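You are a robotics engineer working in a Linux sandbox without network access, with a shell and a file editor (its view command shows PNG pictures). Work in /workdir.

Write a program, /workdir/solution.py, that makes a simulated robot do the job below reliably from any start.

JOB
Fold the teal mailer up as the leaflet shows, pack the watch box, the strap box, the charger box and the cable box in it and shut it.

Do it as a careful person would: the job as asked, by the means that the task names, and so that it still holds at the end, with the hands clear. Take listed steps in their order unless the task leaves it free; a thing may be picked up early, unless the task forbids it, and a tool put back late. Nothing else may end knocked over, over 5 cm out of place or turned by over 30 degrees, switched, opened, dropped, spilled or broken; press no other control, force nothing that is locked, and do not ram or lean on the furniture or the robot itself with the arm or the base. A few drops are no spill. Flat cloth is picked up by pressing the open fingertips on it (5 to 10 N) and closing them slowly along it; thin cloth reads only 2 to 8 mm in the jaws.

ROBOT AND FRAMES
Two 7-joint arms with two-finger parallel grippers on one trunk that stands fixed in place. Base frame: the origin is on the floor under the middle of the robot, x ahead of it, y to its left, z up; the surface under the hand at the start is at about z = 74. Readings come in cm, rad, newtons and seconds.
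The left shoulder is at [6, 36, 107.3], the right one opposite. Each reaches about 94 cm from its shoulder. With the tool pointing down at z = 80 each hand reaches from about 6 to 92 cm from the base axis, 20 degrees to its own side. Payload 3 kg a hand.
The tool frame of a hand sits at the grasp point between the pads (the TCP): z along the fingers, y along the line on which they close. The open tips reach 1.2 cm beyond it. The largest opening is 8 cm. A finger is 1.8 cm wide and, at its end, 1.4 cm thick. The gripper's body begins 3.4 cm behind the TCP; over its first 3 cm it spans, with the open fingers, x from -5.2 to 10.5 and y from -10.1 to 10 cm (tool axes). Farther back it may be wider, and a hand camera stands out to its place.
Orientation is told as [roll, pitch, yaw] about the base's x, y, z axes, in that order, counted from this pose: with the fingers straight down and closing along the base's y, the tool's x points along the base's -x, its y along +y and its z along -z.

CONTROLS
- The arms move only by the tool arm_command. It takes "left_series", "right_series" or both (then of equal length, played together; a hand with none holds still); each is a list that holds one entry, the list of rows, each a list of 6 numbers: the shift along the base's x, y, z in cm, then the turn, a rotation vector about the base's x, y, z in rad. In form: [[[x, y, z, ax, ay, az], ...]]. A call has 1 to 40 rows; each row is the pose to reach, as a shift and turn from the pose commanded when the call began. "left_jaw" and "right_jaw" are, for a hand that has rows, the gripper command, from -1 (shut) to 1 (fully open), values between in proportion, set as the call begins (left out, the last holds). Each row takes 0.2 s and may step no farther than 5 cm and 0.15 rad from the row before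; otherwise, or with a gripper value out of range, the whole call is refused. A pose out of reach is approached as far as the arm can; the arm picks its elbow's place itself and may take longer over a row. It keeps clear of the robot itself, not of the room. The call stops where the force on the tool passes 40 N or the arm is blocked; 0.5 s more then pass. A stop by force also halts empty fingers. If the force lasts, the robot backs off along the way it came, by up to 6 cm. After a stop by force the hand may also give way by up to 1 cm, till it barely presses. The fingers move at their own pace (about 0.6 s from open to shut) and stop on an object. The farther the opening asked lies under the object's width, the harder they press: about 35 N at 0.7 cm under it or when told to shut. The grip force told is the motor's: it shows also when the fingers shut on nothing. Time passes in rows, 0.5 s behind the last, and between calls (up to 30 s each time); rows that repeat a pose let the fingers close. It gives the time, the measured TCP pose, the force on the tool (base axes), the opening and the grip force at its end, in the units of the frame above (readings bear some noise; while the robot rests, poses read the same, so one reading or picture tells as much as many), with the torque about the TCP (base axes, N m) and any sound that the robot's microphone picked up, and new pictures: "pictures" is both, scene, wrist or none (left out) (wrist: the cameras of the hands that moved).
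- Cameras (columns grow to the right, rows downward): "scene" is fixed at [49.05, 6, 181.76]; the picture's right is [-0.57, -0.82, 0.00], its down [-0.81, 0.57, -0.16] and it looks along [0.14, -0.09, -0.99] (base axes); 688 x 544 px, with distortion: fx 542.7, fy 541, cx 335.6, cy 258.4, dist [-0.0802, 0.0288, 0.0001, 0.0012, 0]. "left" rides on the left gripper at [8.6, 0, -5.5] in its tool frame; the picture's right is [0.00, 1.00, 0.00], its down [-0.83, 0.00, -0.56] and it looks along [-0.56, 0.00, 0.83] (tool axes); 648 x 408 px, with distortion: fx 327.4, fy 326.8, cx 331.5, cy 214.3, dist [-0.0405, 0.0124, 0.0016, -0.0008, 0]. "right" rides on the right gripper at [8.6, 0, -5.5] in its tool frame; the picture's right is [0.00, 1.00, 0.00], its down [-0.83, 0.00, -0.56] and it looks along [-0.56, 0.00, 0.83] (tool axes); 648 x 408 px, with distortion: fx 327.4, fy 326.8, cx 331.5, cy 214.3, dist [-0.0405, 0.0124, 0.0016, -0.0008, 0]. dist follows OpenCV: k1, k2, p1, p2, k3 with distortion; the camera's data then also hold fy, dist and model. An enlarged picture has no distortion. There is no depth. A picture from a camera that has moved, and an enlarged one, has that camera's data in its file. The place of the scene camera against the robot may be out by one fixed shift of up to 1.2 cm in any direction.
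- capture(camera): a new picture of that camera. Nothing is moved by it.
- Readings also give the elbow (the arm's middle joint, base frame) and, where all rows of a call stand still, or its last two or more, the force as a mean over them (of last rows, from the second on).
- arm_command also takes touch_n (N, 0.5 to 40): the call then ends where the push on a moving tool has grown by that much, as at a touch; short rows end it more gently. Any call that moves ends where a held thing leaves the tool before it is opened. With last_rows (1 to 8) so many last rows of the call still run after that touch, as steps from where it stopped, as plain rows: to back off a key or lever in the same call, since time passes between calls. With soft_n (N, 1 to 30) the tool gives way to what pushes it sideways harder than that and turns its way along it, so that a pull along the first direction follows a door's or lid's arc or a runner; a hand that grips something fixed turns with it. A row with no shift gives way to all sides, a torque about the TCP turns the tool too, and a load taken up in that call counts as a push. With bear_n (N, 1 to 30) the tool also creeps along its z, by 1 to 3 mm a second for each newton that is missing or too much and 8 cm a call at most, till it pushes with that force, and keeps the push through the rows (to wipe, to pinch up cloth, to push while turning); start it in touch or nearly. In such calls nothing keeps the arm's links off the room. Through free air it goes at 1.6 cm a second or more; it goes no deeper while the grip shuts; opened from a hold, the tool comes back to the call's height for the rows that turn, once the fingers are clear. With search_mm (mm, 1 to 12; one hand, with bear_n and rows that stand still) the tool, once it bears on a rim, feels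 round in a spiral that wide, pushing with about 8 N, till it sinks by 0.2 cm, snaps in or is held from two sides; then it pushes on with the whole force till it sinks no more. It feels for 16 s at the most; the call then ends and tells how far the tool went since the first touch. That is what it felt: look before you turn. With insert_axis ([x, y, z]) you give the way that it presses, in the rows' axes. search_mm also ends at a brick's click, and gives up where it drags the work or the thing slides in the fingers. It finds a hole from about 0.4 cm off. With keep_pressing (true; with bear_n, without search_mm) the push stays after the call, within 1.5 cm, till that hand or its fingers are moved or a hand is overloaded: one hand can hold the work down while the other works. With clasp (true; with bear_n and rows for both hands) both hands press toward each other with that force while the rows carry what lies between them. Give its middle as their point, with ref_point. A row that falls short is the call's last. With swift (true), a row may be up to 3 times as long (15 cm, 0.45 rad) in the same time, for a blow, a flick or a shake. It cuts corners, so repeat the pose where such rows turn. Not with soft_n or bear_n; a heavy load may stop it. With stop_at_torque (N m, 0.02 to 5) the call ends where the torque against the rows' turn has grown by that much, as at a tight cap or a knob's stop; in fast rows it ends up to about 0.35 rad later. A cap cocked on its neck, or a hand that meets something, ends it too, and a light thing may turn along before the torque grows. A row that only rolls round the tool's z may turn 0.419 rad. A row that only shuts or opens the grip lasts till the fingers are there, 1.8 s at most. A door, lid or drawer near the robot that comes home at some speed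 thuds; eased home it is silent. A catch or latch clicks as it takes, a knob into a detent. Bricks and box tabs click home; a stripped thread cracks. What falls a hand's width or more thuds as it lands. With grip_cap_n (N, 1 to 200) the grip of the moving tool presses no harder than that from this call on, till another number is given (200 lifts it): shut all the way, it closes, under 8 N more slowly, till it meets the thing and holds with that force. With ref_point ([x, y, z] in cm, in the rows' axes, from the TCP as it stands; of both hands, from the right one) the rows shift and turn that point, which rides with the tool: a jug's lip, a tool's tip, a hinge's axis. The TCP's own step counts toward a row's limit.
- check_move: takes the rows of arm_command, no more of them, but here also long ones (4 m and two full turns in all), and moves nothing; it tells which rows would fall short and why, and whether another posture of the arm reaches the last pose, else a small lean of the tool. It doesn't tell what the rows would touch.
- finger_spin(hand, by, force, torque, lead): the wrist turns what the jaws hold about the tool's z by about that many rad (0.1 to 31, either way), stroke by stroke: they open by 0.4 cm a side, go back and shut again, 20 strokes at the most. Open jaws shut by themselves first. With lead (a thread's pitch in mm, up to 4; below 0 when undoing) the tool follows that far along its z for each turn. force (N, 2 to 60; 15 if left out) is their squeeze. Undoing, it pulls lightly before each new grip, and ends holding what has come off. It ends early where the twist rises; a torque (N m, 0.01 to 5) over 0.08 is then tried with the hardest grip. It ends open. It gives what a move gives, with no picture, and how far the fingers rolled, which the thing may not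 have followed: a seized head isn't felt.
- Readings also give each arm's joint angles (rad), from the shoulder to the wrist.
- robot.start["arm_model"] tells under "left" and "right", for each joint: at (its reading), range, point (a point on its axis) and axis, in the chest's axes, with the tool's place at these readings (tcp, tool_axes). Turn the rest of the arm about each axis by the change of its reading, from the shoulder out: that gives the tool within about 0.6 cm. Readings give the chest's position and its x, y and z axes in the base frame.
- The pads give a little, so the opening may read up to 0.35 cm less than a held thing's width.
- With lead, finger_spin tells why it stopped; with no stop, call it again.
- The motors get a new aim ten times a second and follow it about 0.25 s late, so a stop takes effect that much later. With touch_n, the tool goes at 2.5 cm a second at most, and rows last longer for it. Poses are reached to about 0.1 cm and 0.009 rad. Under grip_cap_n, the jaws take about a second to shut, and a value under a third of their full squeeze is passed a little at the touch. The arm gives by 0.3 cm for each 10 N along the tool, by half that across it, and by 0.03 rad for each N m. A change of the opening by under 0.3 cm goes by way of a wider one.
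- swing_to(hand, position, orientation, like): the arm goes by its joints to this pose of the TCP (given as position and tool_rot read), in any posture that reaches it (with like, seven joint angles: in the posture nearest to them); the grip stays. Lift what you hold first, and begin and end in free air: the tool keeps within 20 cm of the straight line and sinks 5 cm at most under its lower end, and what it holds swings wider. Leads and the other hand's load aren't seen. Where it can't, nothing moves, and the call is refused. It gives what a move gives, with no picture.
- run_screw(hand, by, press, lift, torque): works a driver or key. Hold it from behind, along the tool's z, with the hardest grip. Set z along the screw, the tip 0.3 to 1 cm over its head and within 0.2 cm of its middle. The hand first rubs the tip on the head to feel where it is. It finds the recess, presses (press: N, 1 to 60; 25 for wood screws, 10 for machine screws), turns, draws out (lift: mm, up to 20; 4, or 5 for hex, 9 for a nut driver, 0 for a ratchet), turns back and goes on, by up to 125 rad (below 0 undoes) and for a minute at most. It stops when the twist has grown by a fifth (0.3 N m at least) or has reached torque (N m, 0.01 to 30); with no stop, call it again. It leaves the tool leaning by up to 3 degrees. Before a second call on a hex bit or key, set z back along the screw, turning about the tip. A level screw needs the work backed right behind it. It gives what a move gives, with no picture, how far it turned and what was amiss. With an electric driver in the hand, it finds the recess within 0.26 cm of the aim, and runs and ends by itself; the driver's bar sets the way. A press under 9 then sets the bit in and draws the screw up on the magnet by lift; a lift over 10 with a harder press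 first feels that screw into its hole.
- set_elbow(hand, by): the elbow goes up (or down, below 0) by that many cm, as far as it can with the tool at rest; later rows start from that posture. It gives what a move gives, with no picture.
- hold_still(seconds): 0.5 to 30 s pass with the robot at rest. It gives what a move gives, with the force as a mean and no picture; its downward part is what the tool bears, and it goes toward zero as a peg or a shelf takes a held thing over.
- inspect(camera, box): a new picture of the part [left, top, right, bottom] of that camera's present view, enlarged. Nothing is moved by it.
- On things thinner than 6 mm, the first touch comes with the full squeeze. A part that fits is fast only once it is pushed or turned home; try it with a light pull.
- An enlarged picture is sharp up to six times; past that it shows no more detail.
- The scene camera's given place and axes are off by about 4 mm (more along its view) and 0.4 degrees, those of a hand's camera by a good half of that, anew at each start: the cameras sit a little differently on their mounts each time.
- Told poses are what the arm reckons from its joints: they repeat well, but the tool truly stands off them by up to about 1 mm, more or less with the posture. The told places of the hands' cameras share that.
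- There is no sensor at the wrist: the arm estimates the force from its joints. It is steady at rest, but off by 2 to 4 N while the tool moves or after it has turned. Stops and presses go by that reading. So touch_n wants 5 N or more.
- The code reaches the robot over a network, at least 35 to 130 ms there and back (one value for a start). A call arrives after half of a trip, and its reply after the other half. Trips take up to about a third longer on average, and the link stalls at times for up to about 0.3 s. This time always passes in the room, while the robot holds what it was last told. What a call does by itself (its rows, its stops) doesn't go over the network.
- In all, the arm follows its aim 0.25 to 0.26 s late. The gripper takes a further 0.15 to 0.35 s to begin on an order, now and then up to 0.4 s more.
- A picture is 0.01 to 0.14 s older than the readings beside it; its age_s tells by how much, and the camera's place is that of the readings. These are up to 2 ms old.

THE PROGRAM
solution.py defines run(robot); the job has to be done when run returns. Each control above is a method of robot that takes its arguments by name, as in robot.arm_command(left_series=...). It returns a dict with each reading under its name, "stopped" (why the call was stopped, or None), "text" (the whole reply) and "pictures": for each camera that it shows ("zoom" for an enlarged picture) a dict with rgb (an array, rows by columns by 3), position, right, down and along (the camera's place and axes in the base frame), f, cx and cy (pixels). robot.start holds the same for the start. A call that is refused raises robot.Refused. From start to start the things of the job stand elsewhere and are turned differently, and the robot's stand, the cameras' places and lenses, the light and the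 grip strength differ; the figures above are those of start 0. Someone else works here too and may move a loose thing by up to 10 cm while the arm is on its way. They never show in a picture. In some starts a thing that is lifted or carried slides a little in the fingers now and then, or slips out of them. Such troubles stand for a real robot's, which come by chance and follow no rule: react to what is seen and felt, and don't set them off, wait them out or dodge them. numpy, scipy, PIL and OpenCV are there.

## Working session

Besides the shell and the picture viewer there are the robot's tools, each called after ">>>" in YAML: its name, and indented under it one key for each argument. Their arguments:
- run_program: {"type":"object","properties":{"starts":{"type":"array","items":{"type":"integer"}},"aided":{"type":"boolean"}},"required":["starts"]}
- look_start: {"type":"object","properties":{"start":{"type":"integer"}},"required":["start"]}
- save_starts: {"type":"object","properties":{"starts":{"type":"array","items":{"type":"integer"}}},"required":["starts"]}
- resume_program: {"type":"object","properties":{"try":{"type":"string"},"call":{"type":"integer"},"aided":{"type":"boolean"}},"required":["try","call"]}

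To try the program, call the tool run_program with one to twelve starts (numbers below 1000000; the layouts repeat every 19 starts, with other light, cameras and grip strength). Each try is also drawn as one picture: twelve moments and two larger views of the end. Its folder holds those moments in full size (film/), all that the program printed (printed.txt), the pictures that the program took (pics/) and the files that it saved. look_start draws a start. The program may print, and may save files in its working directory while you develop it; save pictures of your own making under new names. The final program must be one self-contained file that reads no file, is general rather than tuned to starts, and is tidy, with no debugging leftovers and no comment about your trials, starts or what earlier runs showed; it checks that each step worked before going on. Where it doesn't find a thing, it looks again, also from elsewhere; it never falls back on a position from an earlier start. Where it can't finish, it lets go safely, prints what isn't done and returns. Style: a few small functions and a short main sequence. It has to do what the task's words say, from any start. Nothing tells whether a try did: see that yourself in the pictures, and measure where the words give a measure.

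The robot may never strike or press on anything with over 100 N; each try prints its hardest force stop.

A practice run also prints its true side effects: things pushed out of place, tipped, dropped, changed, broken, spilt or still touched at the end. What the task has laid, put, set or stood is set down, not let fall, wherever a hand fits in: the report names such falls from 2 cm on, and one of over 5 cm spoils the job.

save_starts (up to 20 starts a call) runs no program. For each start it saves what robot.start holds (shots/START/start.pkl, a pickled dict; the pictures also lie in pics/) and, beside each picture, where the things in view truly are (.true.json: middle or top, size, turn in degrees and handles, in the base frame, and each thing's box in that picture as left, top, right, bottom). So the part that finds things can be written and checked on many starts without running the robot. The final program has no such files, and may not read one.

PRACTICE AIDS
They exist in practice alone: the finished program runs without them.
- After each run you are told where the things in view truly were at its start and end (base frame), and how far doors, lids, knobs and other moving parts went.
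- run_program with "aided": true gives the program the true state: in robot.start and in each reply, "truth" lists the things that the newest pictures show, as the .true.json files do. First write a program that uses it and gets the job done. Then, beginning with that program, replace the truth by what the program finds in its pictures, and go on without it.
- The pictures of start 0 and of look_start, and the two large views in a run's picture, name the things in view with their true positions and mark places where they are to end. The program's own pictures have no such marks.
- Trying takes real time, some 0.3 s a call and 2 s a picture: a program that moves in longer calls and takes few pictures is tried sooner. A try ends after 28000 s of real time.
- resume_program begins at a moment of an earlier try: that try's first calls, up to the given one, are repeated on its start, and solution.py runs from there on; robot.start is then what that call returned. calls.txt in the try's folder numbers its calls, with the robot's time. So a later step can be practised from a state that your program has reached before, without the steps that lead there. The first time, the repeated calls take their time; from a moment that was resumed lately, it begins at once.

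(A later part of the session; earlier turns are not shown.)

>>> run_program:
  starts: [196,198,199,201,202,203,204,205,206,207,208,200]
  aided: true

```text
start 196: the program ran to its end; ended at 856 s after 350 calls; force stops 0; side effects: none; picture: runs/061_start196/film.png
truly, at the start (base frame, cm): teal mailer middle [60.0, -4.8, 74.1], turned -81.0 degrees; watch box middle [57.2, 33.5, 74.9], turned 44.0 degrees; teal mailer inside top [60.4, -4.8, 74.3], turned -81.0 degrees; strap box middle [66.6, 28.2, 74.8], turned 101.0 degrees; charger box middle [79.8, -29.8, 74.9], turned 109.0 degrees; cable box middle [71.8, -34.7, 74.8], turned -90.0 degrees; teal mailer left inner wall middle [57.0, 13.6, 74.1], turned to 0.0 degrees (shut 90.0, open 0.0); teal mailer right front ear middle [53.5, -17.5, 74.1], turned to -0.0 degrees (shut 90.0, open 0.0); teal mailer right inner wall middle [63.0, -23.2, 74.1], turned to 0.0 degrees (shut 90.0, open 0.0); teal mailer right wall top middle [62.5, -20.1, 74.1], turned to 0.0 degrees (shut 90.0, open 0.0); teal mailer right outer wall middle [61.9, -16.9, 74.1], turned to -0.0 degrees (shut 90.0, open 0.0); teal mailer left wall top middle [57.5, 10.5, 74.1], turned to 0.0 degrees (shut 90.0, open 0.0); teal mailer left outer wall middle [58.0, 7.3, 74.1], turned to -0.0 degrees (shut 90.0, open 0.0); teal mailer left back ear middle [66.5, 7.9, 74.1], turned to 0.0 degrees (shut 90.0, open 0.0); teal mailer left front ear middle [49.9, 5.2, 74.1], turned to -0.0 degrees (shut 90.0, open 0.0); teal mailer right back ear middle [70.1, -14.8, 74.1], turned to 0.0 degrees (shut 90.0, open 0.0)
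truly, at the end (base frame, cm): 
truly, parts that move: teal mailer left inner wall turns from 90 (shut) to 0 (open) degrees: 0 at the start, 0 to 117.2 on the way, 91.8 at the end; teal mailer right front ear turns from 90 (shut) to 0 (open) degrees: -0 at the start, -5.1 to 147.4 on the way, 89.5 at the end; teal mailer right inner wall turns from 90 (shut) to 0 (open) degrees: 0 at the start, 0 to 109.7 on the way, 90.2 at the end; teal mailer right wall top turns from 90 (shut) to 0 (open) degrees: 0 at the start, -0.1 to 91.4 on the way, 89.1 at the end; teal mailer right outer wall turns from 90 (shut) to 0 (open) degrees: -0 at the start, -0 to 90.5 on the way, 89.5 at the end; teal mailer left wall top turns from 90 (shut) to 0 (open) degrees: 0 at the start, -0.4 to 88.5 on the way, 87.5 at the end; teal mailer left outer wall turns from 90 (shut) to 0 (open) degrees: -0 at the start, -0.7 to 90.5 on the way, 89.5 at the end; teal mailer left back ear turns from 90 (shut) to 0 (open) degrees: 0 at the start, -21.2 to 125 on the way, 89.5 at the end

start 198: the program ran to its end; ended at 657 s after 276 calls; force stops 3, the hardest at 55 N; side effects: none; picture: runs/061_start198/film.png
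truly, at the start (base frame, cm): teal mailer middle [60.5, 3.0, 74.1], turned -90.0 degrees; watch box middle [56.1, 33.7, 74.9], turned 141.0 degrees; teal mailer inside top [60.9, 3.0, 74.3], turned -90.0 degrees; strap box middle [71.6, 31.5, 74.8], turned 23.0 degrees; charger box middle [58.0, -28.3, 74.9], turned 108.0 degrees; cable box middle [74.6, -17.4, 74.8], turned -106.0 degrees; teal mailer right inner wall middle [60.5, -15.6, 74.1], turned to 0.0 degrees (shut 90.0, open 0.0); teal mailer right wall top middle [60.5, -12.5, 74.1], turned to 0.0 degrees (shut 90.0, open 0.0); teal mailer right outer wall middle [60.5, -9.2, 74.1], turned to -0.0 degrees (shut 90.0, open 0.0); teal mailer right front ear middle [52.1, -8.5, 74.1], turned to -0.0 degrees (shut 90.0, open 0.0); teal mailer right back ear middle [68.9, -8.5, 74.1], turned to 0.0 degrees (shut 90.0, open 0.0); teal mailer left inner wall middle [60.5, 21.7, 74.1], turned to 0.0 degrees (shut 90.0, open 0.0); teal mailer left wall top middle [60.5, 18.5, 74.1], turned to 0.0 degrees (shut 90.0, open 0.0); teal mailer front wall middle [52.0, 3.0, 74.1], turned to 0.0 degrees (shut 90.0, open 0.0); teal mailer right lid wing middle [77.5, -7.3, 74.1], turned to 0.0 degrees (shut 90.0, open 0.0); teal mailer left outer wall middle [60.5, 15.3, 74.1], turned to -0.0 degrees (shut 90.0, open 0.0)
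truly, at the end (base frame, cm): teal mailer middle [58.4, -0.1, 74.1], turned -90.0 degrees; watch box middle [56.1, 33.7, 74.9], turned 141.0 degrees; teal mailer inside top [58.8, -0.1, 74.3], turned -90.0 degrees; strap box middle [71.6, 31.5, 74.8], turned 23.0 degrees; charger box middle [60.6, -31.0, 74.9], turned 89.0 degrees; cable box middle [76.6, -24.0, 74.8], turned -90.0 degrees; teal mailer right lid wing middle [66.8, -10.5, 85.2], turned to 0.0 degrees (shut 90.0, open 0.0); teal mailer left lid wing middle [66.9, 10.2, 85.2], turned to 0.0 degrees (shut 90.0, open 0.0); teal mailer tuck flap middle [68.9, -0.1, 92.9], turned to 0.5 degrees (shut 90.0, open 0.0); teal mailer left inner wall middle [58.5, 10.5, 80.0], turned to 68.2 degrees (shut 90.0, open 0.0)
truly, parts that move: teal mailer right inner wall turns from 90 (shut) to 0 (open) degrees: 0 at the start, 0 to 2.1 on the way, 1.2 at the end; teal mailer right wall top turns from 90 (shut) to 0 (open) degrees: 0 at the start, -0.1 to 2.6 on the way, 1.2 at the end; teal mailer right outer wall turns from 90 (shut) to 0 (open) degrees: -0 at the start, -0 to 6.8 on the way, 0.7 at the end; teal mailer right front ear turns from 90 (shut) to 0 (open) degrees: -0 at the start, -5.8 to 147.6 on the way, 85.5 at the end; teal mailer right back ear turns from 90 (shut) to 0 (open) degrees: 0 at the start, -20.1 to 126 on the way, 73.1 at the end; teal mailer left inner wall turns from 90 (shut) to 0 (open) degrees: 0 at the start, 0 to 120.2 on the way, 68.2 at the end; teal mailer left wall top turns from 90 (shut) to 0 (open) degrees: 0 at the start, -0.5 to 86.5 on the way, 46 at the end; teal mailer front wall turns from 90 (shut) to 0 (open) degrees: 0 at the start, -0.4 to 137.6 on the way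, 80.7 at the end
fold_side: a move was stopped (stopped in row 5 (left hand): the force on the tool passed its limit at 55 N (the readings are from after the stop); the commanded pose is now the measured one)
fold_side: a move was stopped (stopped in row 5 (left hand): the force on the tool passed its limit at 52 N (the readings are from after the stop); the commanded pose is now the measured one)
fold_side: a move was stopped (stopped in row 5 (left hand): the force on the tool passed its limit at 51 N (the readings are from after the stop); the commanded pose is now the measured one)
Stopped, as fold_side left did not work. Not done: folding the mailer, packing the watch box, packing the strap box, packing the charger box, packing the cable box, shutting the mailer.

start 199: the program ran to its end; ended at 681 s after 278 calls; force stops 3, the hardest at 50 N; side effects: none; picture: runs/061_start199/film.png
truly, at the start (base frame, cm): teal mailer middle [74.4, 6.3, 74.1], turned 91.0 degrees; watch box middle [56.8, 37.7, 74.9], turned -68.0 degrees; teal mailer inside top [74.0, 6.3, 74.3], turned 91.0 degrees; strap box middle [75.1, 35.1, 74.8], turned -146.0 degrees; charger box middle [83.9, -20.7, 74.9], turned -105.0 degrees; cable box middle [74.6, -24.4, 74.8], turned -108.0 degrees; teal mailer left inner wall middle [74.7, -12.3, 74.1], turned to 0.0 degrees (shut 90.0, open 0.0); teal mailer left back ear middle [66.2, -5.3, 74.1], turned to 0.0 degrees (shut 90.0, open 0.0); teal mailer left lid wing middle [57.5, -4.3, 74.1], turned to 0.0 degrees (shut 90.0, open 0.0); teal mailer left wall top middle [74.6, -9.2, 74.1], turned to 0.0 degrees (shut 90.0, open 0.0); teal mailer left outer wall middle [74.6, -5.9, 74.1], turned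 to -0.0 degrees (shut 90.0, open 0.0); teal mailer right inner wall middle [74.1, 25.0, 74.1], turned to 0.0 degrees (shut 90.0, open 0.0); teal mailer right lid wing middle [57.2, 16.4, 74.1], turned to 0.0 degrees (shut 90.0, open 0.0); teal mailer right back ear middle [65.8, 17.7, 74.1], turned to 0.0 degrees (shut 90.0, open 0.0); teal mailer right wall top middle [74.2, 21.8, 74.1], turned to 0.0 degrees (shut 90.0, open 0.0); teal mailer right outer wall middle [74.2, 18.6, 74.1], turned to -0.0 degrees (shut 90.0, open 0.0)
truly, at the end (base frame, cm): teal mailer middle [58.5, 0.0, 74.1], turned -89.0 degrees; watch box middle [56.8, 37.7, 74.9], turned -68.0 degrees; teal mailer inside top [58.9, 0.0, 74.3], turned -89.0 degrees; strap box middle [75.1, 35.1, 74.8], turned -146.0 degrees; charger box middle [81.0, -32.2, 74.9], turned -90.0 degrees; cable box middle [74.6, -24.4, 74.8], turned -108.0 degrees; teal mailer left lid wing middle [67.0, 10.4, 85.1], turned to 0.1 degrees (shut 90.0, open 0.0); teal mailer right lid wing middle [67.3, -10.3, 85.1], turned to 0.0 degrees (shut 90.0, open 0.0); teal mailer tuck flap middle [69.2, 0.1, 92.8], turned to 0.6 degrees (shut 90.0, open 0.0); teal mailer left inner wall middle [58.4, 10.3, 80.1], turned to 68.6 degrees (shut 90.0, open 0.0)
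truly, parts that move: teal mailer left inner wall turns from 90 (shut) to 0 (open) degrees: 0 at the start, 0 to 121.2 on the way, 68.6 at the end; teal mailer left back ear turns from 90 (shut) to 0 (open) degrees: 0 at the start, -21.2 to 125.1 on the way, 74 at the end; teal mailer left lid wing turns from 90 (shut) to 0 (open) degrees: 0 at the start, 0 to 0.1 on the way, 0.1 at the end; teal mailer left wall top turns from 90 (shut) to 0 (open) degrees: 0 at the start, -0.4 to 86.6 on the way, 45 at the end; teal mailer left outer wall turns from 90 (shut) to 0 (open) degrees: -0 at the start, -0.3 to 90.5 on the way, 49.2 at the end; teal mailer right inner wall turns from 90 (shut) to 0 (open) degrees: 0 at the start, 0 to 2 on the way, 1.2 at the end; teal mailer right lid wing turns from 90 (shut) to 0 (open) degrees: 0 at the start, 0 to 0.1 on the way, 0 at the end; teal mailer right back ear turns from 90 (shut) to 0 (open) degrees: 0 at the start, -21.2 to 124.7 on the way, 72.6 at the end
fold_side: a move was stopped (stopped in row 5 (left hand): the force on the tool passed its limit at 46 N (the readings are from after the stop); the commanded pose is now the measured one)
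fold_side: a move was stopped (stopped in row 5 (left hand): the force on the tool passed its limit at 50 N (the readings are from after the stop); the commanded pose is now the measured one)
fold_side: a move was stopped (stopped in row 5 (left hand): the force on the tool passed its limit at 48 N (the readings are from after the stop); the commanded pose is now the measured one)
Stopped, as fold_side left did not work. Not done: folding the mailer, packing the watch box, packing the strap box, packing the charger box, packing the cable box, shutting the mailer.

start 201: the program ran to its end; ended at 910 s after 375 calls; force stops 0; side effects: none; picture: runs/061_start201/film.png
truly, at the start (base frame, cm): teal mailer middle [60.6, -3.8, 74.1], turned -85.0 degrees; watch box middle [49.1, 21.8, 74.9], turned -119.0 degrees; teal mailer inside top [61.0, -3.8, 74.3], turned -85.0 degrees; strap box middle [77.3, 16.3, 74.8], turned -17.0 degrees; charger box middle [60.9, -34.8, 74.9], turned 137.0 degrees; cable box middle [49.3, -33.8, 74.8], turned -21.0 degrees; teal mailer left front ear middle [51.2, 6.9, 74.1], turned to -0.0 degrees (shut 90.0, open 0.0); teal mailer left wall top middle [59.2, 11.6, 74.1], turned to 0.0 degrees (shut 90.0, open 0.0); teal mailer left outer wall middle [59.5, 8.4, 74.1], turned to -0.0 degrees (shut 90.0, open 0.0); teal mailer left inner wall middle [58.9, 14.8, 74.1], turned to 0.0 degrees (shut 90.0, open 0.0); teal mailer right inner wall middle [62.3, -22.4, 74.1], turned to 0.0 degrees (shut 90.0, open 0.0); teal mailer front wall middle [52.1, -4.6, 74.1], turned to 0.0 degrees (shut 90.0, open 0.0); teal mailer right wall top middle [62.0, -19.2, 74.1], turned to 0.0 degrees (shut 90.0,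 open 0.0); teal mailer left back ear middle [67.9, 8.4, 74.1], turned to 0.0 degrees (shut 90.0, open 0.0); teal mailer right front ear middle [53.3, -16.0, 74.1], turned to -0.0 degrees (shut 90.0, open 0.0); teal mailer right outer wall middle [61.7, -16.0, 74.1], turned to -0.0 degrees (shut 90.0, open 0.0)
truly, at the end (base frame, cm): 
truly, parts that move: teal mailer left front ear turns from 90 (shut) to 0 (open) degrees: -0 at the start, -7 to 146.9 on the way, 89.5 at the end; teal mailer left wall top turns from 90 (shut) to 0 (open) degrees: 0 at the start, -0.4 to 88.6 on the way, 87.8 at the end; teal mailer left outer wall turns from 90 (shut) to 0 (open) degrees: -0 at the start, -0.4 to 90.5 on the way, 89.5 at the end; teal mailer left inner wall turns from 90 (shut) to 0 (open) degrees: 0 at the start, 0 to 111.9 on the way, 91.5 at the end; teal mailer right inner wall turns from 90 (shut) to 0 (open) degrees: 0 at the start, 0 to 107.2 on the way, 89.9 at the end; teal mailer front wall turns from 90 (shut) to 0 (open) degrees: 0 at the start, -0.2 to 138.2 on the way, 89 at the end; teal mailer right wall top turns from 90 (shut) to 0 (open) degrees: 0 at the start, -0.1 to 91.2 on the way, 89.3 at the end; teal mailer left back ear turns from 90 (shut) to 0 (open) degrees: 0 at the start, -23 to 125.8 on the way, 89.5 at the end

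start 202: the program ran to its end; ended at 885 s after 371 calls; force stops 0; side effects: none; picture: runs/061_start202/film.png
truly, at the start (base frame, cm): teal mailer middle [55.6, -3.3, 74.1], turned -68.0 degrees; watch box middle [58.0, 34.9, 74.9], turned -92.0 degrees; teal mailer inside top [56.0, -3.2, 74.3], turned -68.0 degrees; strap box middle [71.5, 31.3, 74.8], turned 140.0 degrees; charger box middle [79.1, -22.1, 74.9], turned 34.0 degrees; cable box middle [62.6, -34.7, 74.8], turned -3.0 degrees; teal mailer right front ear middle [52.3, -17.1, 74.1], turned to -0.0 degrees (shut 90.0, open 0.0); teal mailer left inner wall middle [48.5, 13.9, 74.1], turned to 0.0 degrees (shut 90.0, open 0.0); teal mailer left back ear middle [59.0, 10.5, 74.1], turned to 0.0 degrees (shut 90.0, open 0.0); teal mailer left wall top middle [49.7, 11.0, 74.1], turned to 0.0 degrees (shut 90.0, open 0.0); teal mailer right wall top middle [61.6, -17.6, 74.1], turned to 0.0 degrees (shut 90.0, open 0.0); teal mailer right outer wall middle [60.3, -14.6, 74.1], turned to -0.0 degrees (shut 90.0, open 0.0); teal mailer right inner wall middle [62.8, -20.6, 74.1], turned to 0.0 degrees (shut 90.0, open 0.0); teal mailer left lid wing middle [67.4, 12.7, 74.1], turned to 0.0 degrees (shut 90.0, open 0.0); teal mailer front wall middle [47.8, -6.6, 74.1], turned to 0.0 degrees (shut 90.0, open 0.0); teal mailer left outer wall middle [50.9, 8.0, 74.1], turned to -0.0 degrees (shut 90.0, open 0.0)
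truly, at the end (base frame, cm): 
truly, parts that move: teal mailer right front ear turns from 90 (shut) to 0 (open) degrees: -0 at the start, -6.8 to 145.8 on the way, 89.5 at the end; teal mailer left inner wall turns from 90 (shut) to 0 (open) degrees: 0 at the start, 0 to 110.9 on the way, 91.3 at the end; teal mailer left back ear turns from 90 (shut) to 0 (open) degrees: 0 at the start, -24.2 to 126.4 on the way, 89.5 at the end; teal mailer left wall top turns from 90 (shut) to 0 (open) degrees: 0 at the start, -0.6 to 88.9 on the way, 88 at the end; teal mailer right wall top turns from 90 (shut) to 0 (open) degrees: 0 at the start, -0.2 to 90.8 on the way, 88.5 at the end; teal mailer right outer wall turns from 90 (shut) to 0 (open) degrees: -0 at the start, -0 to 90.4 on the way, 89.5 at the end; teal mailer right inner wall turns from 90 (shut) to 0 (open) degrees: 0 at the start, 0 to 107.7 on the way, 90.8 at the end; teal mailer left lid wing turns from 90 (shut) to 0 (open) degrees: 0 at the start, 0 to 166.8 on the way, 98.2 at the end

start 203: the program ran to its end; ended at 882 s after 367 calls; force stops 0; side effects: none; picture: runs/061_start203/film.png
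truly, at the start (base frame, cm): teal mailer middle [60.5, -2.0, 74.1], turned -90.0 degrees; watch box middle [64.2, 32.9, 74.9], turned 147.0 degrees; teal mailer inside top [60.9, -2.0, 74.3], turned -90.0 degrees; strap box middle [76.7, 32.1, 74.8], turned 120.0 degrees; charger box middle [56.8, -39.5, 74.9], turned 136.0 degrees; cable box middle [77.9, -34.1, 74.8], turned -60.0 degrees; teal mailer left inner wall middle [60.5, 16.7, 74.1], turned to 0.0 degrees (shut 90.0, open 0.0); teal mailer left wall top middle [60.5, 13.5, 74.1], turned to 0.0 degrees (shut 90.0, open 0.0); teal mailer left outer wall middle [60.5, 10.3, 74.1], turned to -0.0 degrees (shut 90.0, open 0.0); teal mailer left back ear middle [68.9, 9.5, 74.1], turned to 0.0 degrees (shut 90.0, open 0.0); teal mailer left front ear middle [52.1, 9.5, 74.1], turned to -0.0 degrees (shut 90.0, open 0.0); teal mailer right front ear middle [52.1, -13.5, 74.1], turned to -0.0 degrees (shut 90.0, open 0.0); teal mailer right inner wall middle [60.5, -20.6, 74.1], turned to 0.0 degrees (shut 90.0, open 0.0); teal mailer right wall top middle [60.5, -17.5, 74.1], turned to 0.0 degrees (shut 90.0, open 0.0); teal mailer right outer wall middle [60.5, -14.2, 74.1], turned to -0.0 degrees (shut 90.0, open 0.0); teal mailer left lid wing middle [77.5, 8.4, 74.1], turned to 0.0 degrees (shut 90.0, open 0.0)
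truly, at the end (base frame, cm): 
truly, parts that move: teal mailer left inner wall turns from 90 (shut) to 0 (open) degrees: 0 at the start, 0 to 114.9 on the way, 91.1 at the end; teal mailer left wall top turns from 90 (shut) to 0 (open) degrees: 0 at the start, -0.4 to 89.4 on the way, 88.1 at the end; teal mailer left outer wall turns from 90 (shut) to 0 (open) degrees: -0 at the start, -1.1 to 90.5 on the way, 89.5 at the end; teal mailer left back ear turns from 90 (shut) to 0 (open) degrees: 0 at the start, -22.5 to 126.4 on the way, 89.5 at the end; teal mailer left front ear turns from 90 (shut) to 0 (open) degrees: -0 at the start, -5.5 to 147 on the way, 89.5 at the end; teal mailer right front ear turns from 90 (shut) to 0 (open) degrees: -0 at the start, -5.5 to 145.2 on the way, 89.5 at the end; teal mailer right inner wall turns from 90 (shut) to 0 (open) degrees: 0 at the start, 0 to 110.1 on the way, 90.1 at the end; teal mailer right wall top turns from 90 (shut) to 0 (open) degrees: 0 at the start, -0.1 to 91.5 on the way, 89.2 at the end
pack: the strap box slipped

start 204: the program ran to its end; ended at 553 s after 237 calls; force stops 4, the hardest at 59 N; side effects: none; picture: runs/061_start204/film.png
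truly, at the start (base frame, cm): teal mailer middle [60.5, 3.0, 74.1], turned -90.0 degrees; watch box middle [67.1, 38.5, 74.9], turned -37.0 degrees; teal mailer inside top [60.9, 3.0, 74.3], turned -90.0 degrees; strap box middle [76.8, 26.2, 74.8], turned -136.0 degrees; charger box middle [56.6, -24.1, 74.9], turned -111.0 degrees; cable box middle [78.9, -24.3, 74.8], turned 160.0 degrees; teal mailer right inner wall middle [60.5, -15.6, 74.1], turned to 0.0 degrees (shut 90.0, open 0.0); teal mailer right wall top middle [60.5, -12.5, 74.1], turned to 0.0 degrees (shut 90.0, open 0.0); teal mailer left front ear middle [52.1, 14.5, 74.1], turned to -0.0 degrees (shut 90.0, open 0.0); teal mailer right outer wall middle [60.5, -9.2, 74.1], turned to -0.0 degrees (shut 90.0, open 0.0); teal mailer left inner wall middle [60.5, 21.7, 74.1], turned to 0.0 degrees (shut 90.0, open 0.0); teal mailer right back ear middle [68.9, -8.5, 74.1], turned to 0.0 degrees (shut 90.0, open 0.0); teal mailer left wall top middle [60.5, 18.5, 74.1], turned to 0.0 degrees (shut 90.0, open 0.0); teal mailer left outer wall middle [60.5, 15.3, 74.1], turned to -0.0 degrees (shut 90.0, open 0.0); teal mailer right front ear middle [52.1, -8.5, 74.1], turned to -0.0 degrees (shut 90.0, open 0.0); teal mailer right lid wing middle [77.5, -7.3, 74.1], turned to 0.0 degrees (shut 90.0, open 0.0)
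truly, at the end (base frame, cm): teal mailer middle [58.7, -0.2, 74.1], turned -91.0 degrees; watch box middle [67.1, 38.5, 74.9], turned -37.0 degrees; teal mailer inside top [59.1, -0.2, 74.3], turned -91.0 degrees; strap box middle [76.8, 26.2, 74.8], turned -136.0 degrees; charger box middle [60.8, -31.1, 74.9], turned -90.0 degrees; cable box middle [78.9, -24.3, 74.8], turned 160.0 degrees; teal mailer left inner wall middle [58.8, 11.1, 81.3], turned to 55.2 degrees (shut 90.0, open 0.0); teal mailer right lid wing middle [67.7, -10.7, 85.0], turned to 0.0 degrees (shut 90.0, open 0.0)
truly, parts that move: teal mailer right inner wall turns from 90 (shut) to 0 (open) degrees: 0 at the start, 0 to 2 on the way, 1.2 at the end; teal mailer right wall top turns from 90 (shut) to 0 (open) degrees: 0 at the start, -0.1 to 2.6 on the way, 1.2 at the end; teal mailer left front ear turns from 90 (shut) to 0 (open) degrees: -0 at the start, -7.7 to 145.5 on the way, 85 at the end; teal mailer right outer wall turns from 90 (shut) to 0 (open) degrees: -0 at the start, -0 to 7.8 on the way, 0.8 at the end; teal mailer left inner wall turns from 90 (shut) to 0 (open) degrees: 0 at the start, 0 to 104.1 on the way, 55.2 at the end; teal mailer right back ear turns from 90 (shut) to 0 (open) degrees: 0 at the start, -19.9 to 126.7 on the way, 73.5 at the end; teal mailer left wall top turns from 90 (shut) to 0 (open) degrees: 0 at the start, -0.4 to 57.2 on the way, 28.6 at the end; teal mailer left outer wall turns from 90 (shut) to 0 (open) degrees: -0 at the start, -0.8 to 90.5 on the way, 48.9 at the end
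fold_side: a move was stopped (stopped in row 7 (left hand): the force on the tool passed its limit at 40 N (the readings are from after the stop); the commanded pose is now the measured one)
fold_side: a move was stopped (stopped in row 5 (left hand): the force on the tool passed its limit at 45 N (the readings are from after the stop); the commanded pose is now the measured one)
fold_side: a move was stopped (stopped in row 5 (left hand): the force on the tool passed its limit at 59 N (the readings are from after the stop); the commanded pose is now the measured one)
fold_side: a move was stopped (stopped in row 5 (left hand): the force on the tool passed its limit at 56 N (the readings are from after the stop); the commanded pose is now the measured one)
Stopped, as fold_side left did not work. Not done: folding the mailer, packing the watch box, packing the strap box, packing the charger box, packing the cable box, shutting the mailer.

start 205: the program ran to its end; ended at 910 s after 377 calls; force stops 0; side effects: none; picture: runs/061_start205/film.png
truly, at the start (base frame, cm): teal mailer middle [60.6, 10.7, 74.1], turned -86.0 degrees; watch box middle [53.8, 40.2, 74.9], turned -164.0 degrees; teal mailer inside top [61.0, 10.7, 74.3], turned -86.0 degrees; strap box middle [72.4, 37.3, 74.8], turned -116.0 degrees; charger box middle [67.3, -16.9, 74.9], turned 96.0 degrees; cable box middle [79.6, -12.3, 74.8], turned 35.0 degrees; teal mailer left front ear middle [51.4, 21.6, 74.1], turned to -0.0 degrees (shut 90.0, open 0.0); teal mailer right inner wall middle [61.7, -8.0, 74.1], turned to 0.0 degrees (shut 90.0, open 0.0); teal mailer right front ear middle [52.9, -1.3, 74.1], turned to -0.0 degrees (shut 90.0, open 0.0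); teal mailer right wall top middle [61.5, -4.8, 74.1], turned to 0.0 degrees (shut 90.0, open 0.0); teal mailer left inner wall middle [59.4, 29.3, 74.1], turned to 0.0 degrees (shut 90.0, open 0.0); teal mailer right outer wall middle [61.3, -1.6, 74.1], turned to -0.0 degrees (shut 90.0, open 0.0); teal mailer left wall top middle [59.6, 26.1, 74.1], turned to 0.0 degrees (shut 90.0, open 0.0); teal mailer left outer wall middle [59.8, 22.9, 74.1], turned to -0.0 degrees (shut 90.0, open 0.0); teal mailer front wall middle [52.1, 10.1, 74.1], turned to 0.0 degrees (shut 90.0, open 0.0); teal mailer right back ear middle [69.7, -0.3, 74.1], turned to 0.0 degrees (shut 90.0, open 0.0)
truly, at the end (base frame, cm): teal mailer middle [58.4, 0.1, 74.1], turned -89.0 degrees
truly, parts that move: teal mailer left front ear turns from 90 (shut) to 0 (open) degrees: -0 at the start, -5.6 to 145.9 on the way, 89.5 at the end; teal mailer right inner wall turns from 90 (shut) to 0 (open) degrees: 0 at the start, 0 to 109.1 on the way, 90.2 at the end; teal mailer right front ear turns from 90 (shut) to 0 (open) degrees: -0 at the start, -5.6 to 146.7 on the way, 89.5 at the end; teal mailer right wall top turns from 90 (shut) to 0 (open) degrees: 0 at the start, -0.1 to 91.5 on the way, 89.1 at the end; teal mailer left inner wall turns from 90 (shut) to 0 (open) degrees: 0 at the start, 0 to 118.1 on the way, 92.5 at the end; teal mailer right outer wall turns from 90 (shut) to 0 (open) degrees: -0 at the start, -0 to 90.5 on the way, 89.5 at the end; teal mailer left wall top turns from 90 (shut) to 0 (open) degrees: 0 at the start, -0.4 to 88.6 on the way, 86.8 at the end; teal mailer left outer wall turns from 90 (shut) to 0 (open) degrees: -0 at the start, -0.7 to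 90.5 on the way, 89.5 at the end

start 206: the program ran to its end; ended at 900 s after 362 calls; force stops 0; side effects: none; picture: runs/061_start206/film.png
truly, at the start (base frame, cm): teal mailer middle [60.6, -7.8, 74.1], turned -107.0 degrees; watch box middle [60.3, 27.5, 74.9], turned -46.0 degrees; teal mailer inside top [61.0, -8.0, 74.3], turned -107.0 degrees; strap box middle [51.9, 32.4, 74.8], turned 93.0 degrees; charger box middle [52.5, -34.4, 74.9], turned -54.0 degrees; cable box middle [64.5, -34.2, 74.8], turned 19.0 degrees; teal mailer right inner wall middle [55.1, -25.7, 74.1], turned to 0.0 degrees (shut 90.0, open 0.0); teal mailer right wall top middle [56.0, -22.6, 74.1], turned to 0.0 degrees (shut 90.0, open 0.0); teal mailer right front ear middle [49.2, -16.3, 74.1], turned to -0.0 degrees (shut 90.0, open 0.0); teal mailer right outer wall middle [57.0, -19.5, 74.1], turned to -0.0 degrees (shut 90.0, open 0.0); teal mailer right back ear middle [65.3, -21.3, 74.1], turned to 0.0 degrees (shut 90.0, open 0.0); teal mailer left inner wall middle [66.1, 10.0, 74.1], turned to 0.0 degrees (shut 90.0, open 0.0); teal mailer front wall middle [52.5, -5.3, 74.1], turned to 0.0 degrees (shut 90.0, open 0.0); teal mailer left wall top middle [65.2, 6.9, 74.1], turned to 0.0 degrees (shut 90.0, open 0.0); teal mailer left front ear middle [56.0, 5.6, 74.1], turned to -0.0 degrees (shut 90.0, open 0.0); teal mailer left outer wall middle [64.3, 3.9, 74.1], turned to -0.0 degrees (shut 90.0, open 0.0)
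truly, at the end (base frame, cm): teal mailer middle [58.6, 0.1, 74.1], turned -89.0 degrees
truly, parts that move: teal mailer right inner wall turns from 90 (shut) to 0 (open) degrees: 0 at the start, 0 to 109.7 on the way, 90.9 at the end; teal mailer right wall top turns from 90 (shut) to 0 (open) degrees: 0 at the start, -0.2 to 91.2 on the way, 88.4 at the end; teal mailer right front ear turns from 90 (shut) to 0 (open) degrees: -0 at the start, -7.8 to 147.3 on the way, 89.5 at the end; teal mailer right outer wall turns from 90 (shut) to 0 (open) degrees: -0 at the start, -0 to 90.5 on the way, 89.5 at the end; teal mailer right back ear turns from 90 (shut) to 0 (open) degrees: 0 at the start, -23.4 to 125.5 on the way, 89.5 at the end; teal mailer left inner wall turns from 90 (shut) to 0 (open) degrees: 0 at the start, 0 to 118.1 on the way, 92 at the end; teal mailer front wall turns from 90 (shut) to 0 (open) degrees: 0 at the start, -0.3 to 138.6 on the way, 89.7 at the end; teal mailer left wall top turns from 90 (shut) to 0 (open) degrees: 0 at the start, -0.5 to 88.4 on the way, 87.3 at the end

start 207: the program ran to its end; ended at 1087 s after 437 calls; force stops 0; side effects: none; picture: runs/061_start207/film.png
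truly, at the start (base frame, cm): teal mailer middle [72.0, 16.3, 74.1], turned 94.0 degrees; watch box middle [61.5, 36.1, 74.9], turned -91.0 degrees; teal mailer inside top [71.6, 16.2, 74.3], turned 94.0 degrees; strap box middle [50.3, 44.1, 74.8], turned -104.0 degrees; charger box middle [61.1, -7.8, 74.9], turned -109.0 degrees; cable box middle [80.1, -11.4, 74.8], turned 123.0 degrees; teal mailer left lid wing middle [55.8, 4.7, 74.1], turned to 0.0 degrees (shut 90.0, open 0.0); teal mailer right lid wing middle [54.2, 25.3, 74.1], turned to 0.0 degrees (shut 90.0, open 0.0); teal mailer tuck flap middle [47.1, 14.4, 74.1], turned to -0.0 degrees (shut 90.0, open 0.0); teal mailer left back ear middle [64.4, 4.2, 74.1], turned to 0.0 degrees (shut 90.0, open 0.0); teal mailer lid middle [55.1, 15.0, 74.1], turned to -0.0 degrees (shut 90.0, open 0.0); teal mailer right back ear middle [62.7, 27.1, 74.1], turned to 0.0 degrees (shut 90.0, open 0.0); teal mailer left inner wall middle [73.4, -2.3, 74.1], turned to 0.0 degrees (shut 90.0, open 0.0); teal mailer left wall top middle [73.1, 0.8, 74.1], turned to 0.0 degrees (shut 90.0, open 0.0); teal mailer back wall middle [63.4, 15.6, 74.1], turned to -0.0 degrees (shut 90.0, open 0.0); teal mailer left outer wall middle [72.9, 4.1, 74.1], turned to -0.0 degrees (shut 90.0, open 0.0)
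truly, at the end (base frame, cm): teal mailer middle [58.5, 0.0, 74.1], turned -90.0 degrees
truly, parts that move: teal mailer left lid wing turns from 90 (shut) to 0 (open) degrees: 0 at the start, -0.1 to 166.6 on the way, 98.3 at the end; teal mailer right lid wing turns from 90 (shut) to 0 (open) degrees: 0 at the start, 0 to 164.9 on the way, 93.2 at the end; teal mailer tuck flap turns from 90 (shut) to 0 (open) degrees: -0 at the start, -0 to 111 on the way, 87.5 at the end; teal mailer left back ear turns from 90 (shut) to 0 (open) degrees: 0 at the start, -19.8 to 124.5 on the way, 89.5 at the end; teal mailer lid turns from 90 (shut) to 0 (open) degrees: -0 at the start, -97.1 to 92 on the way, 92 at the end; teal mailer right back ear turns from 90 (shut) to 0 (open) degrees: 0 at the start, -19.8 to 124.6 on the way, 89.5 at the end; teal mailer left inner wall turns from 90 (shut) to 0 (open) degrees: 0 at the start, 0 to 120.7 on the way, 91.3 at the end; teal mailer left wall top turns from 90 (shut) to 0 (open) degrees: 0 at the start, -0.3 to 89.7 on the way, 87.9 at the end
pack: the strap box was not gripped

start 208: the program ran to its end; ended at 870 s after 358 calls; force stops 0; side effects: none; picture: runs/061_start208/film.png
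truly, at the start (base frame, cm): teal mailer middle [60.6, 2.0, 74.1], turned -95.0 degrees; watch box middle [56.3, 32.6, 74.9], turned -164.0 degrees; teal mailer inside top [61.0, 2.0, 74.3], turned -95.0 degrees; strap box middle [71.3, 32.8, 74.8], turned 56.0 degrees; charger box middle [60.3, -32.6, 74.9], turned 13.0 degrees; cable box middle [75.2, -21.1, 74.8], turned -90.0 degrees; teal mailer right inner wall middle [59.1, -16.6, 74.1], turned to 0.0 degrees (shut 90.0, open 0.0); teal mailer left inner wall middle [62.1, 20.6, 74.1], turned to 0.0 degrees (shut 90.0, open 0.0); teal mailer left front ear middle [53.1, 14.1, 74.1], turned to -0.0 degrees (shut 90.0, open 0.0); teal mailer right wall top middle [59.4, -13.5, 74.1], turned to 0.0 degrees (shut 90.0, open 0.0); teal mailer left wall top middle [61.9, 17.4, 74.1], turned to 0.0 degrees (shut 90.0, open 0.0); teal mailer right back ear middle [68.1, -10.1, 74.1], turned to 0.0 degrees (shut 90.0, open 0.0); teal mailer right outer wall middle [59.7, -10.2, 74.1], turned to -0.0 degrees (shut 90.0, open 0.0); teal mailer left outer wall middle [61.6, 14.2, 74.1], turned to -0.0 degrees (shut 90.0, open 0.0); teal mailer right lid wing middle [76.8, -9.7, 74.1], turned to 0.0 degrees (shut 90.0, open 0.0); teal mailer right front ear middle [51.3, -8.8, 74.1], turned to -0.0 degrees (shut 90.0, open 0.0)
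truly, at the end (base frame, cm): 
truly, parts that move: teal mailer right inner wall turns from 90 (shut) to 0 (open) degrees: 0 at the start, 0 to 109.2 on the way, 90.3 at the end; teal mailer left inner wall turns from 90 (shut) to 0 (open) degrees: 0 at the start, 0 to 119.6 on the way, 91.7 at the end; teal mailer left front ear turns from 90 (shut) to 0 (open) degrees: -0 at the start, -7.8 to 147.2 on the way, 89.5 at the end; teal mailer right wall top turns from 90 (shut) to 0 (open) degrees: 0 at the start, -0.1 to 91.5 on the way, 89 at the end; teal mailer left wall top turns from 90 (shut) to 0 (open) degrees: 0 at the start, -0.5 to 88.8 on the way, 87.6 at the end; teal mailer right back ear turns from 90 (shut) to 0 (open) degrees: 0 at the start, -23.2 to 125.4 on the way, 89.5 at the end; teal mailer right outer wall turns from 90 (shut) to 0 (open) degrees: -0 at the start, -0 to 90.5 on the way, 89.5 at the end; teal mailer left outer wall turns from 90 (shut) to 0 (open) degrees: -0 at the start, -0.6 to 90.5 on the way, 89.5 at the end

start 200: the program ran to its end; ended at 837 s after 357 calls; force stops 0; side effects: none; picture: runs/061_start200/film.png
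truly, at the start (base frame, cm): teal mailer middle [60.7, 5.1, 74.1], turned -95.0 degrees; watch box middle [78.6, 26.4, 74.9], turned 131.0 degrees; teal mailer inside top [61.1, 5.1, 74.3], turned -95.0 degrees; strap box middle [53.7, 38.2, 74.8], turned -109.0 degrees; charger box middle [50.7, -26.7, 74.9], turned 164.0 degrees; cable box middle [63.7, -27.5, 74.8], turned -93.0 degrees; teal mailer right inner wall middle [58.9, -13.5, 74.1], turned to 0.0 degrees (shut 90.0, open 0.0); teal mailer right wall top middle [59.2, -10.3, 74.1], turned to 0.0 degrees (shut 90.0, open 0.0); teal mailer right outer wall middle [59.5, -7.1, 74.1], turned to -0.0 degrees (shut 90.0, open 0.0); teal mailer right front ear middle [51.2, -5.5, 74.1], turned to -0.0 degrees (shut 90.0, open 0.0); teal mailer right back ear middle [68.0, -7.1, 74.1], turned to 0.0 degrees (shut 90.0, open 0.0); teal mailer left inner wall middle [62.4, 23.7, 74.1], turned to 0.0 degrees (shut 90.0, open 0.0); teal mailer front wall middle [52.2, 5.9, 74.1], turned to 0.0 degrees (shut 90.0, open 0.0); teal mailer left wall top middle [62.1, 20.5, 74.1], turned to 0.0 degrees (shut 90.0, open 0.0); teal mailer right lid wing middle [76.7, -6.8, 74.1], turned to 0.0 degrees (shut 90.0, open 0.0); teal mailer left front ear middle [53.4, 17.3, 74.1], turned to -0.0 degrees (shut 90.0, open 0.0)
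truly, at the end (base frame, cm): teal mailer middle [59.0, 0.1, 74.1], turned -89.0 degrees; watch box middle [62.0, -0.2, 75.2], turned 90.0 degrees; teal mailer inside top [59.4, 0.1, 74.3], turned -89.0 degrees; strap box middle [62.0, -0.1, 76.9], turned -89.0 degrees; charger box middle [50.6, -34.0, 74.9], turned -179.0 degrees; cable box middle [63.7, -27.5, 74.8], turned -93.0 degrees
truly, parts that move: teal mailer right inner wall turns from 90 (shut) to 0 (open) degrees: 0 at the start, 0 to 103.9 on the way, 90.3 at the end; teal mailer right wall top turns from 90 (shut) to 0 (open) degrees: 0 at the start, -0.1 to 90.9 on the way, 89 at the end; teal mailer right outer wall turns from 90 (shut) to 0 (open) degrees: -0 at the start, -0 to 90.4 on the way, 89.5 at the end; teal mailer right front ear turns from 90 (shut) to 0 (open) degrees: -0 at the start, -6.9 to 143.6 on the way, 89.5 at the end; teal mailer right back ear turns from 90 (shut) to 0 (open) degrees: 0 at the start, -19.8 to 123.4 on the way, 89.4 at the end; teal mailer left inner wall turns from 90 (shut) to 0 (open) degrees: 0 at the start, 0 to 120.8 on the way, 92.1 at the end; teal mailer front wall turns from 90 (shut) to 0 (open) degrees: 0 at the start, -0.1 to 138.1 on the way, 90.4 at the end; teal mailer left wall top turns from 90 (shut) to 0 (open) degrees: 0 at the start, -0.5 to 88.5 on the way, 87.2 at the end
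pack: the charger box was not gripped
pack: the charger box was not gripped
pack: the charger box was not gripped
pack: the charger box was not gripped
Stopped, as pack charger box did not work. Not done: packing the charger box, packing the cable box, shutting the mailer.
```

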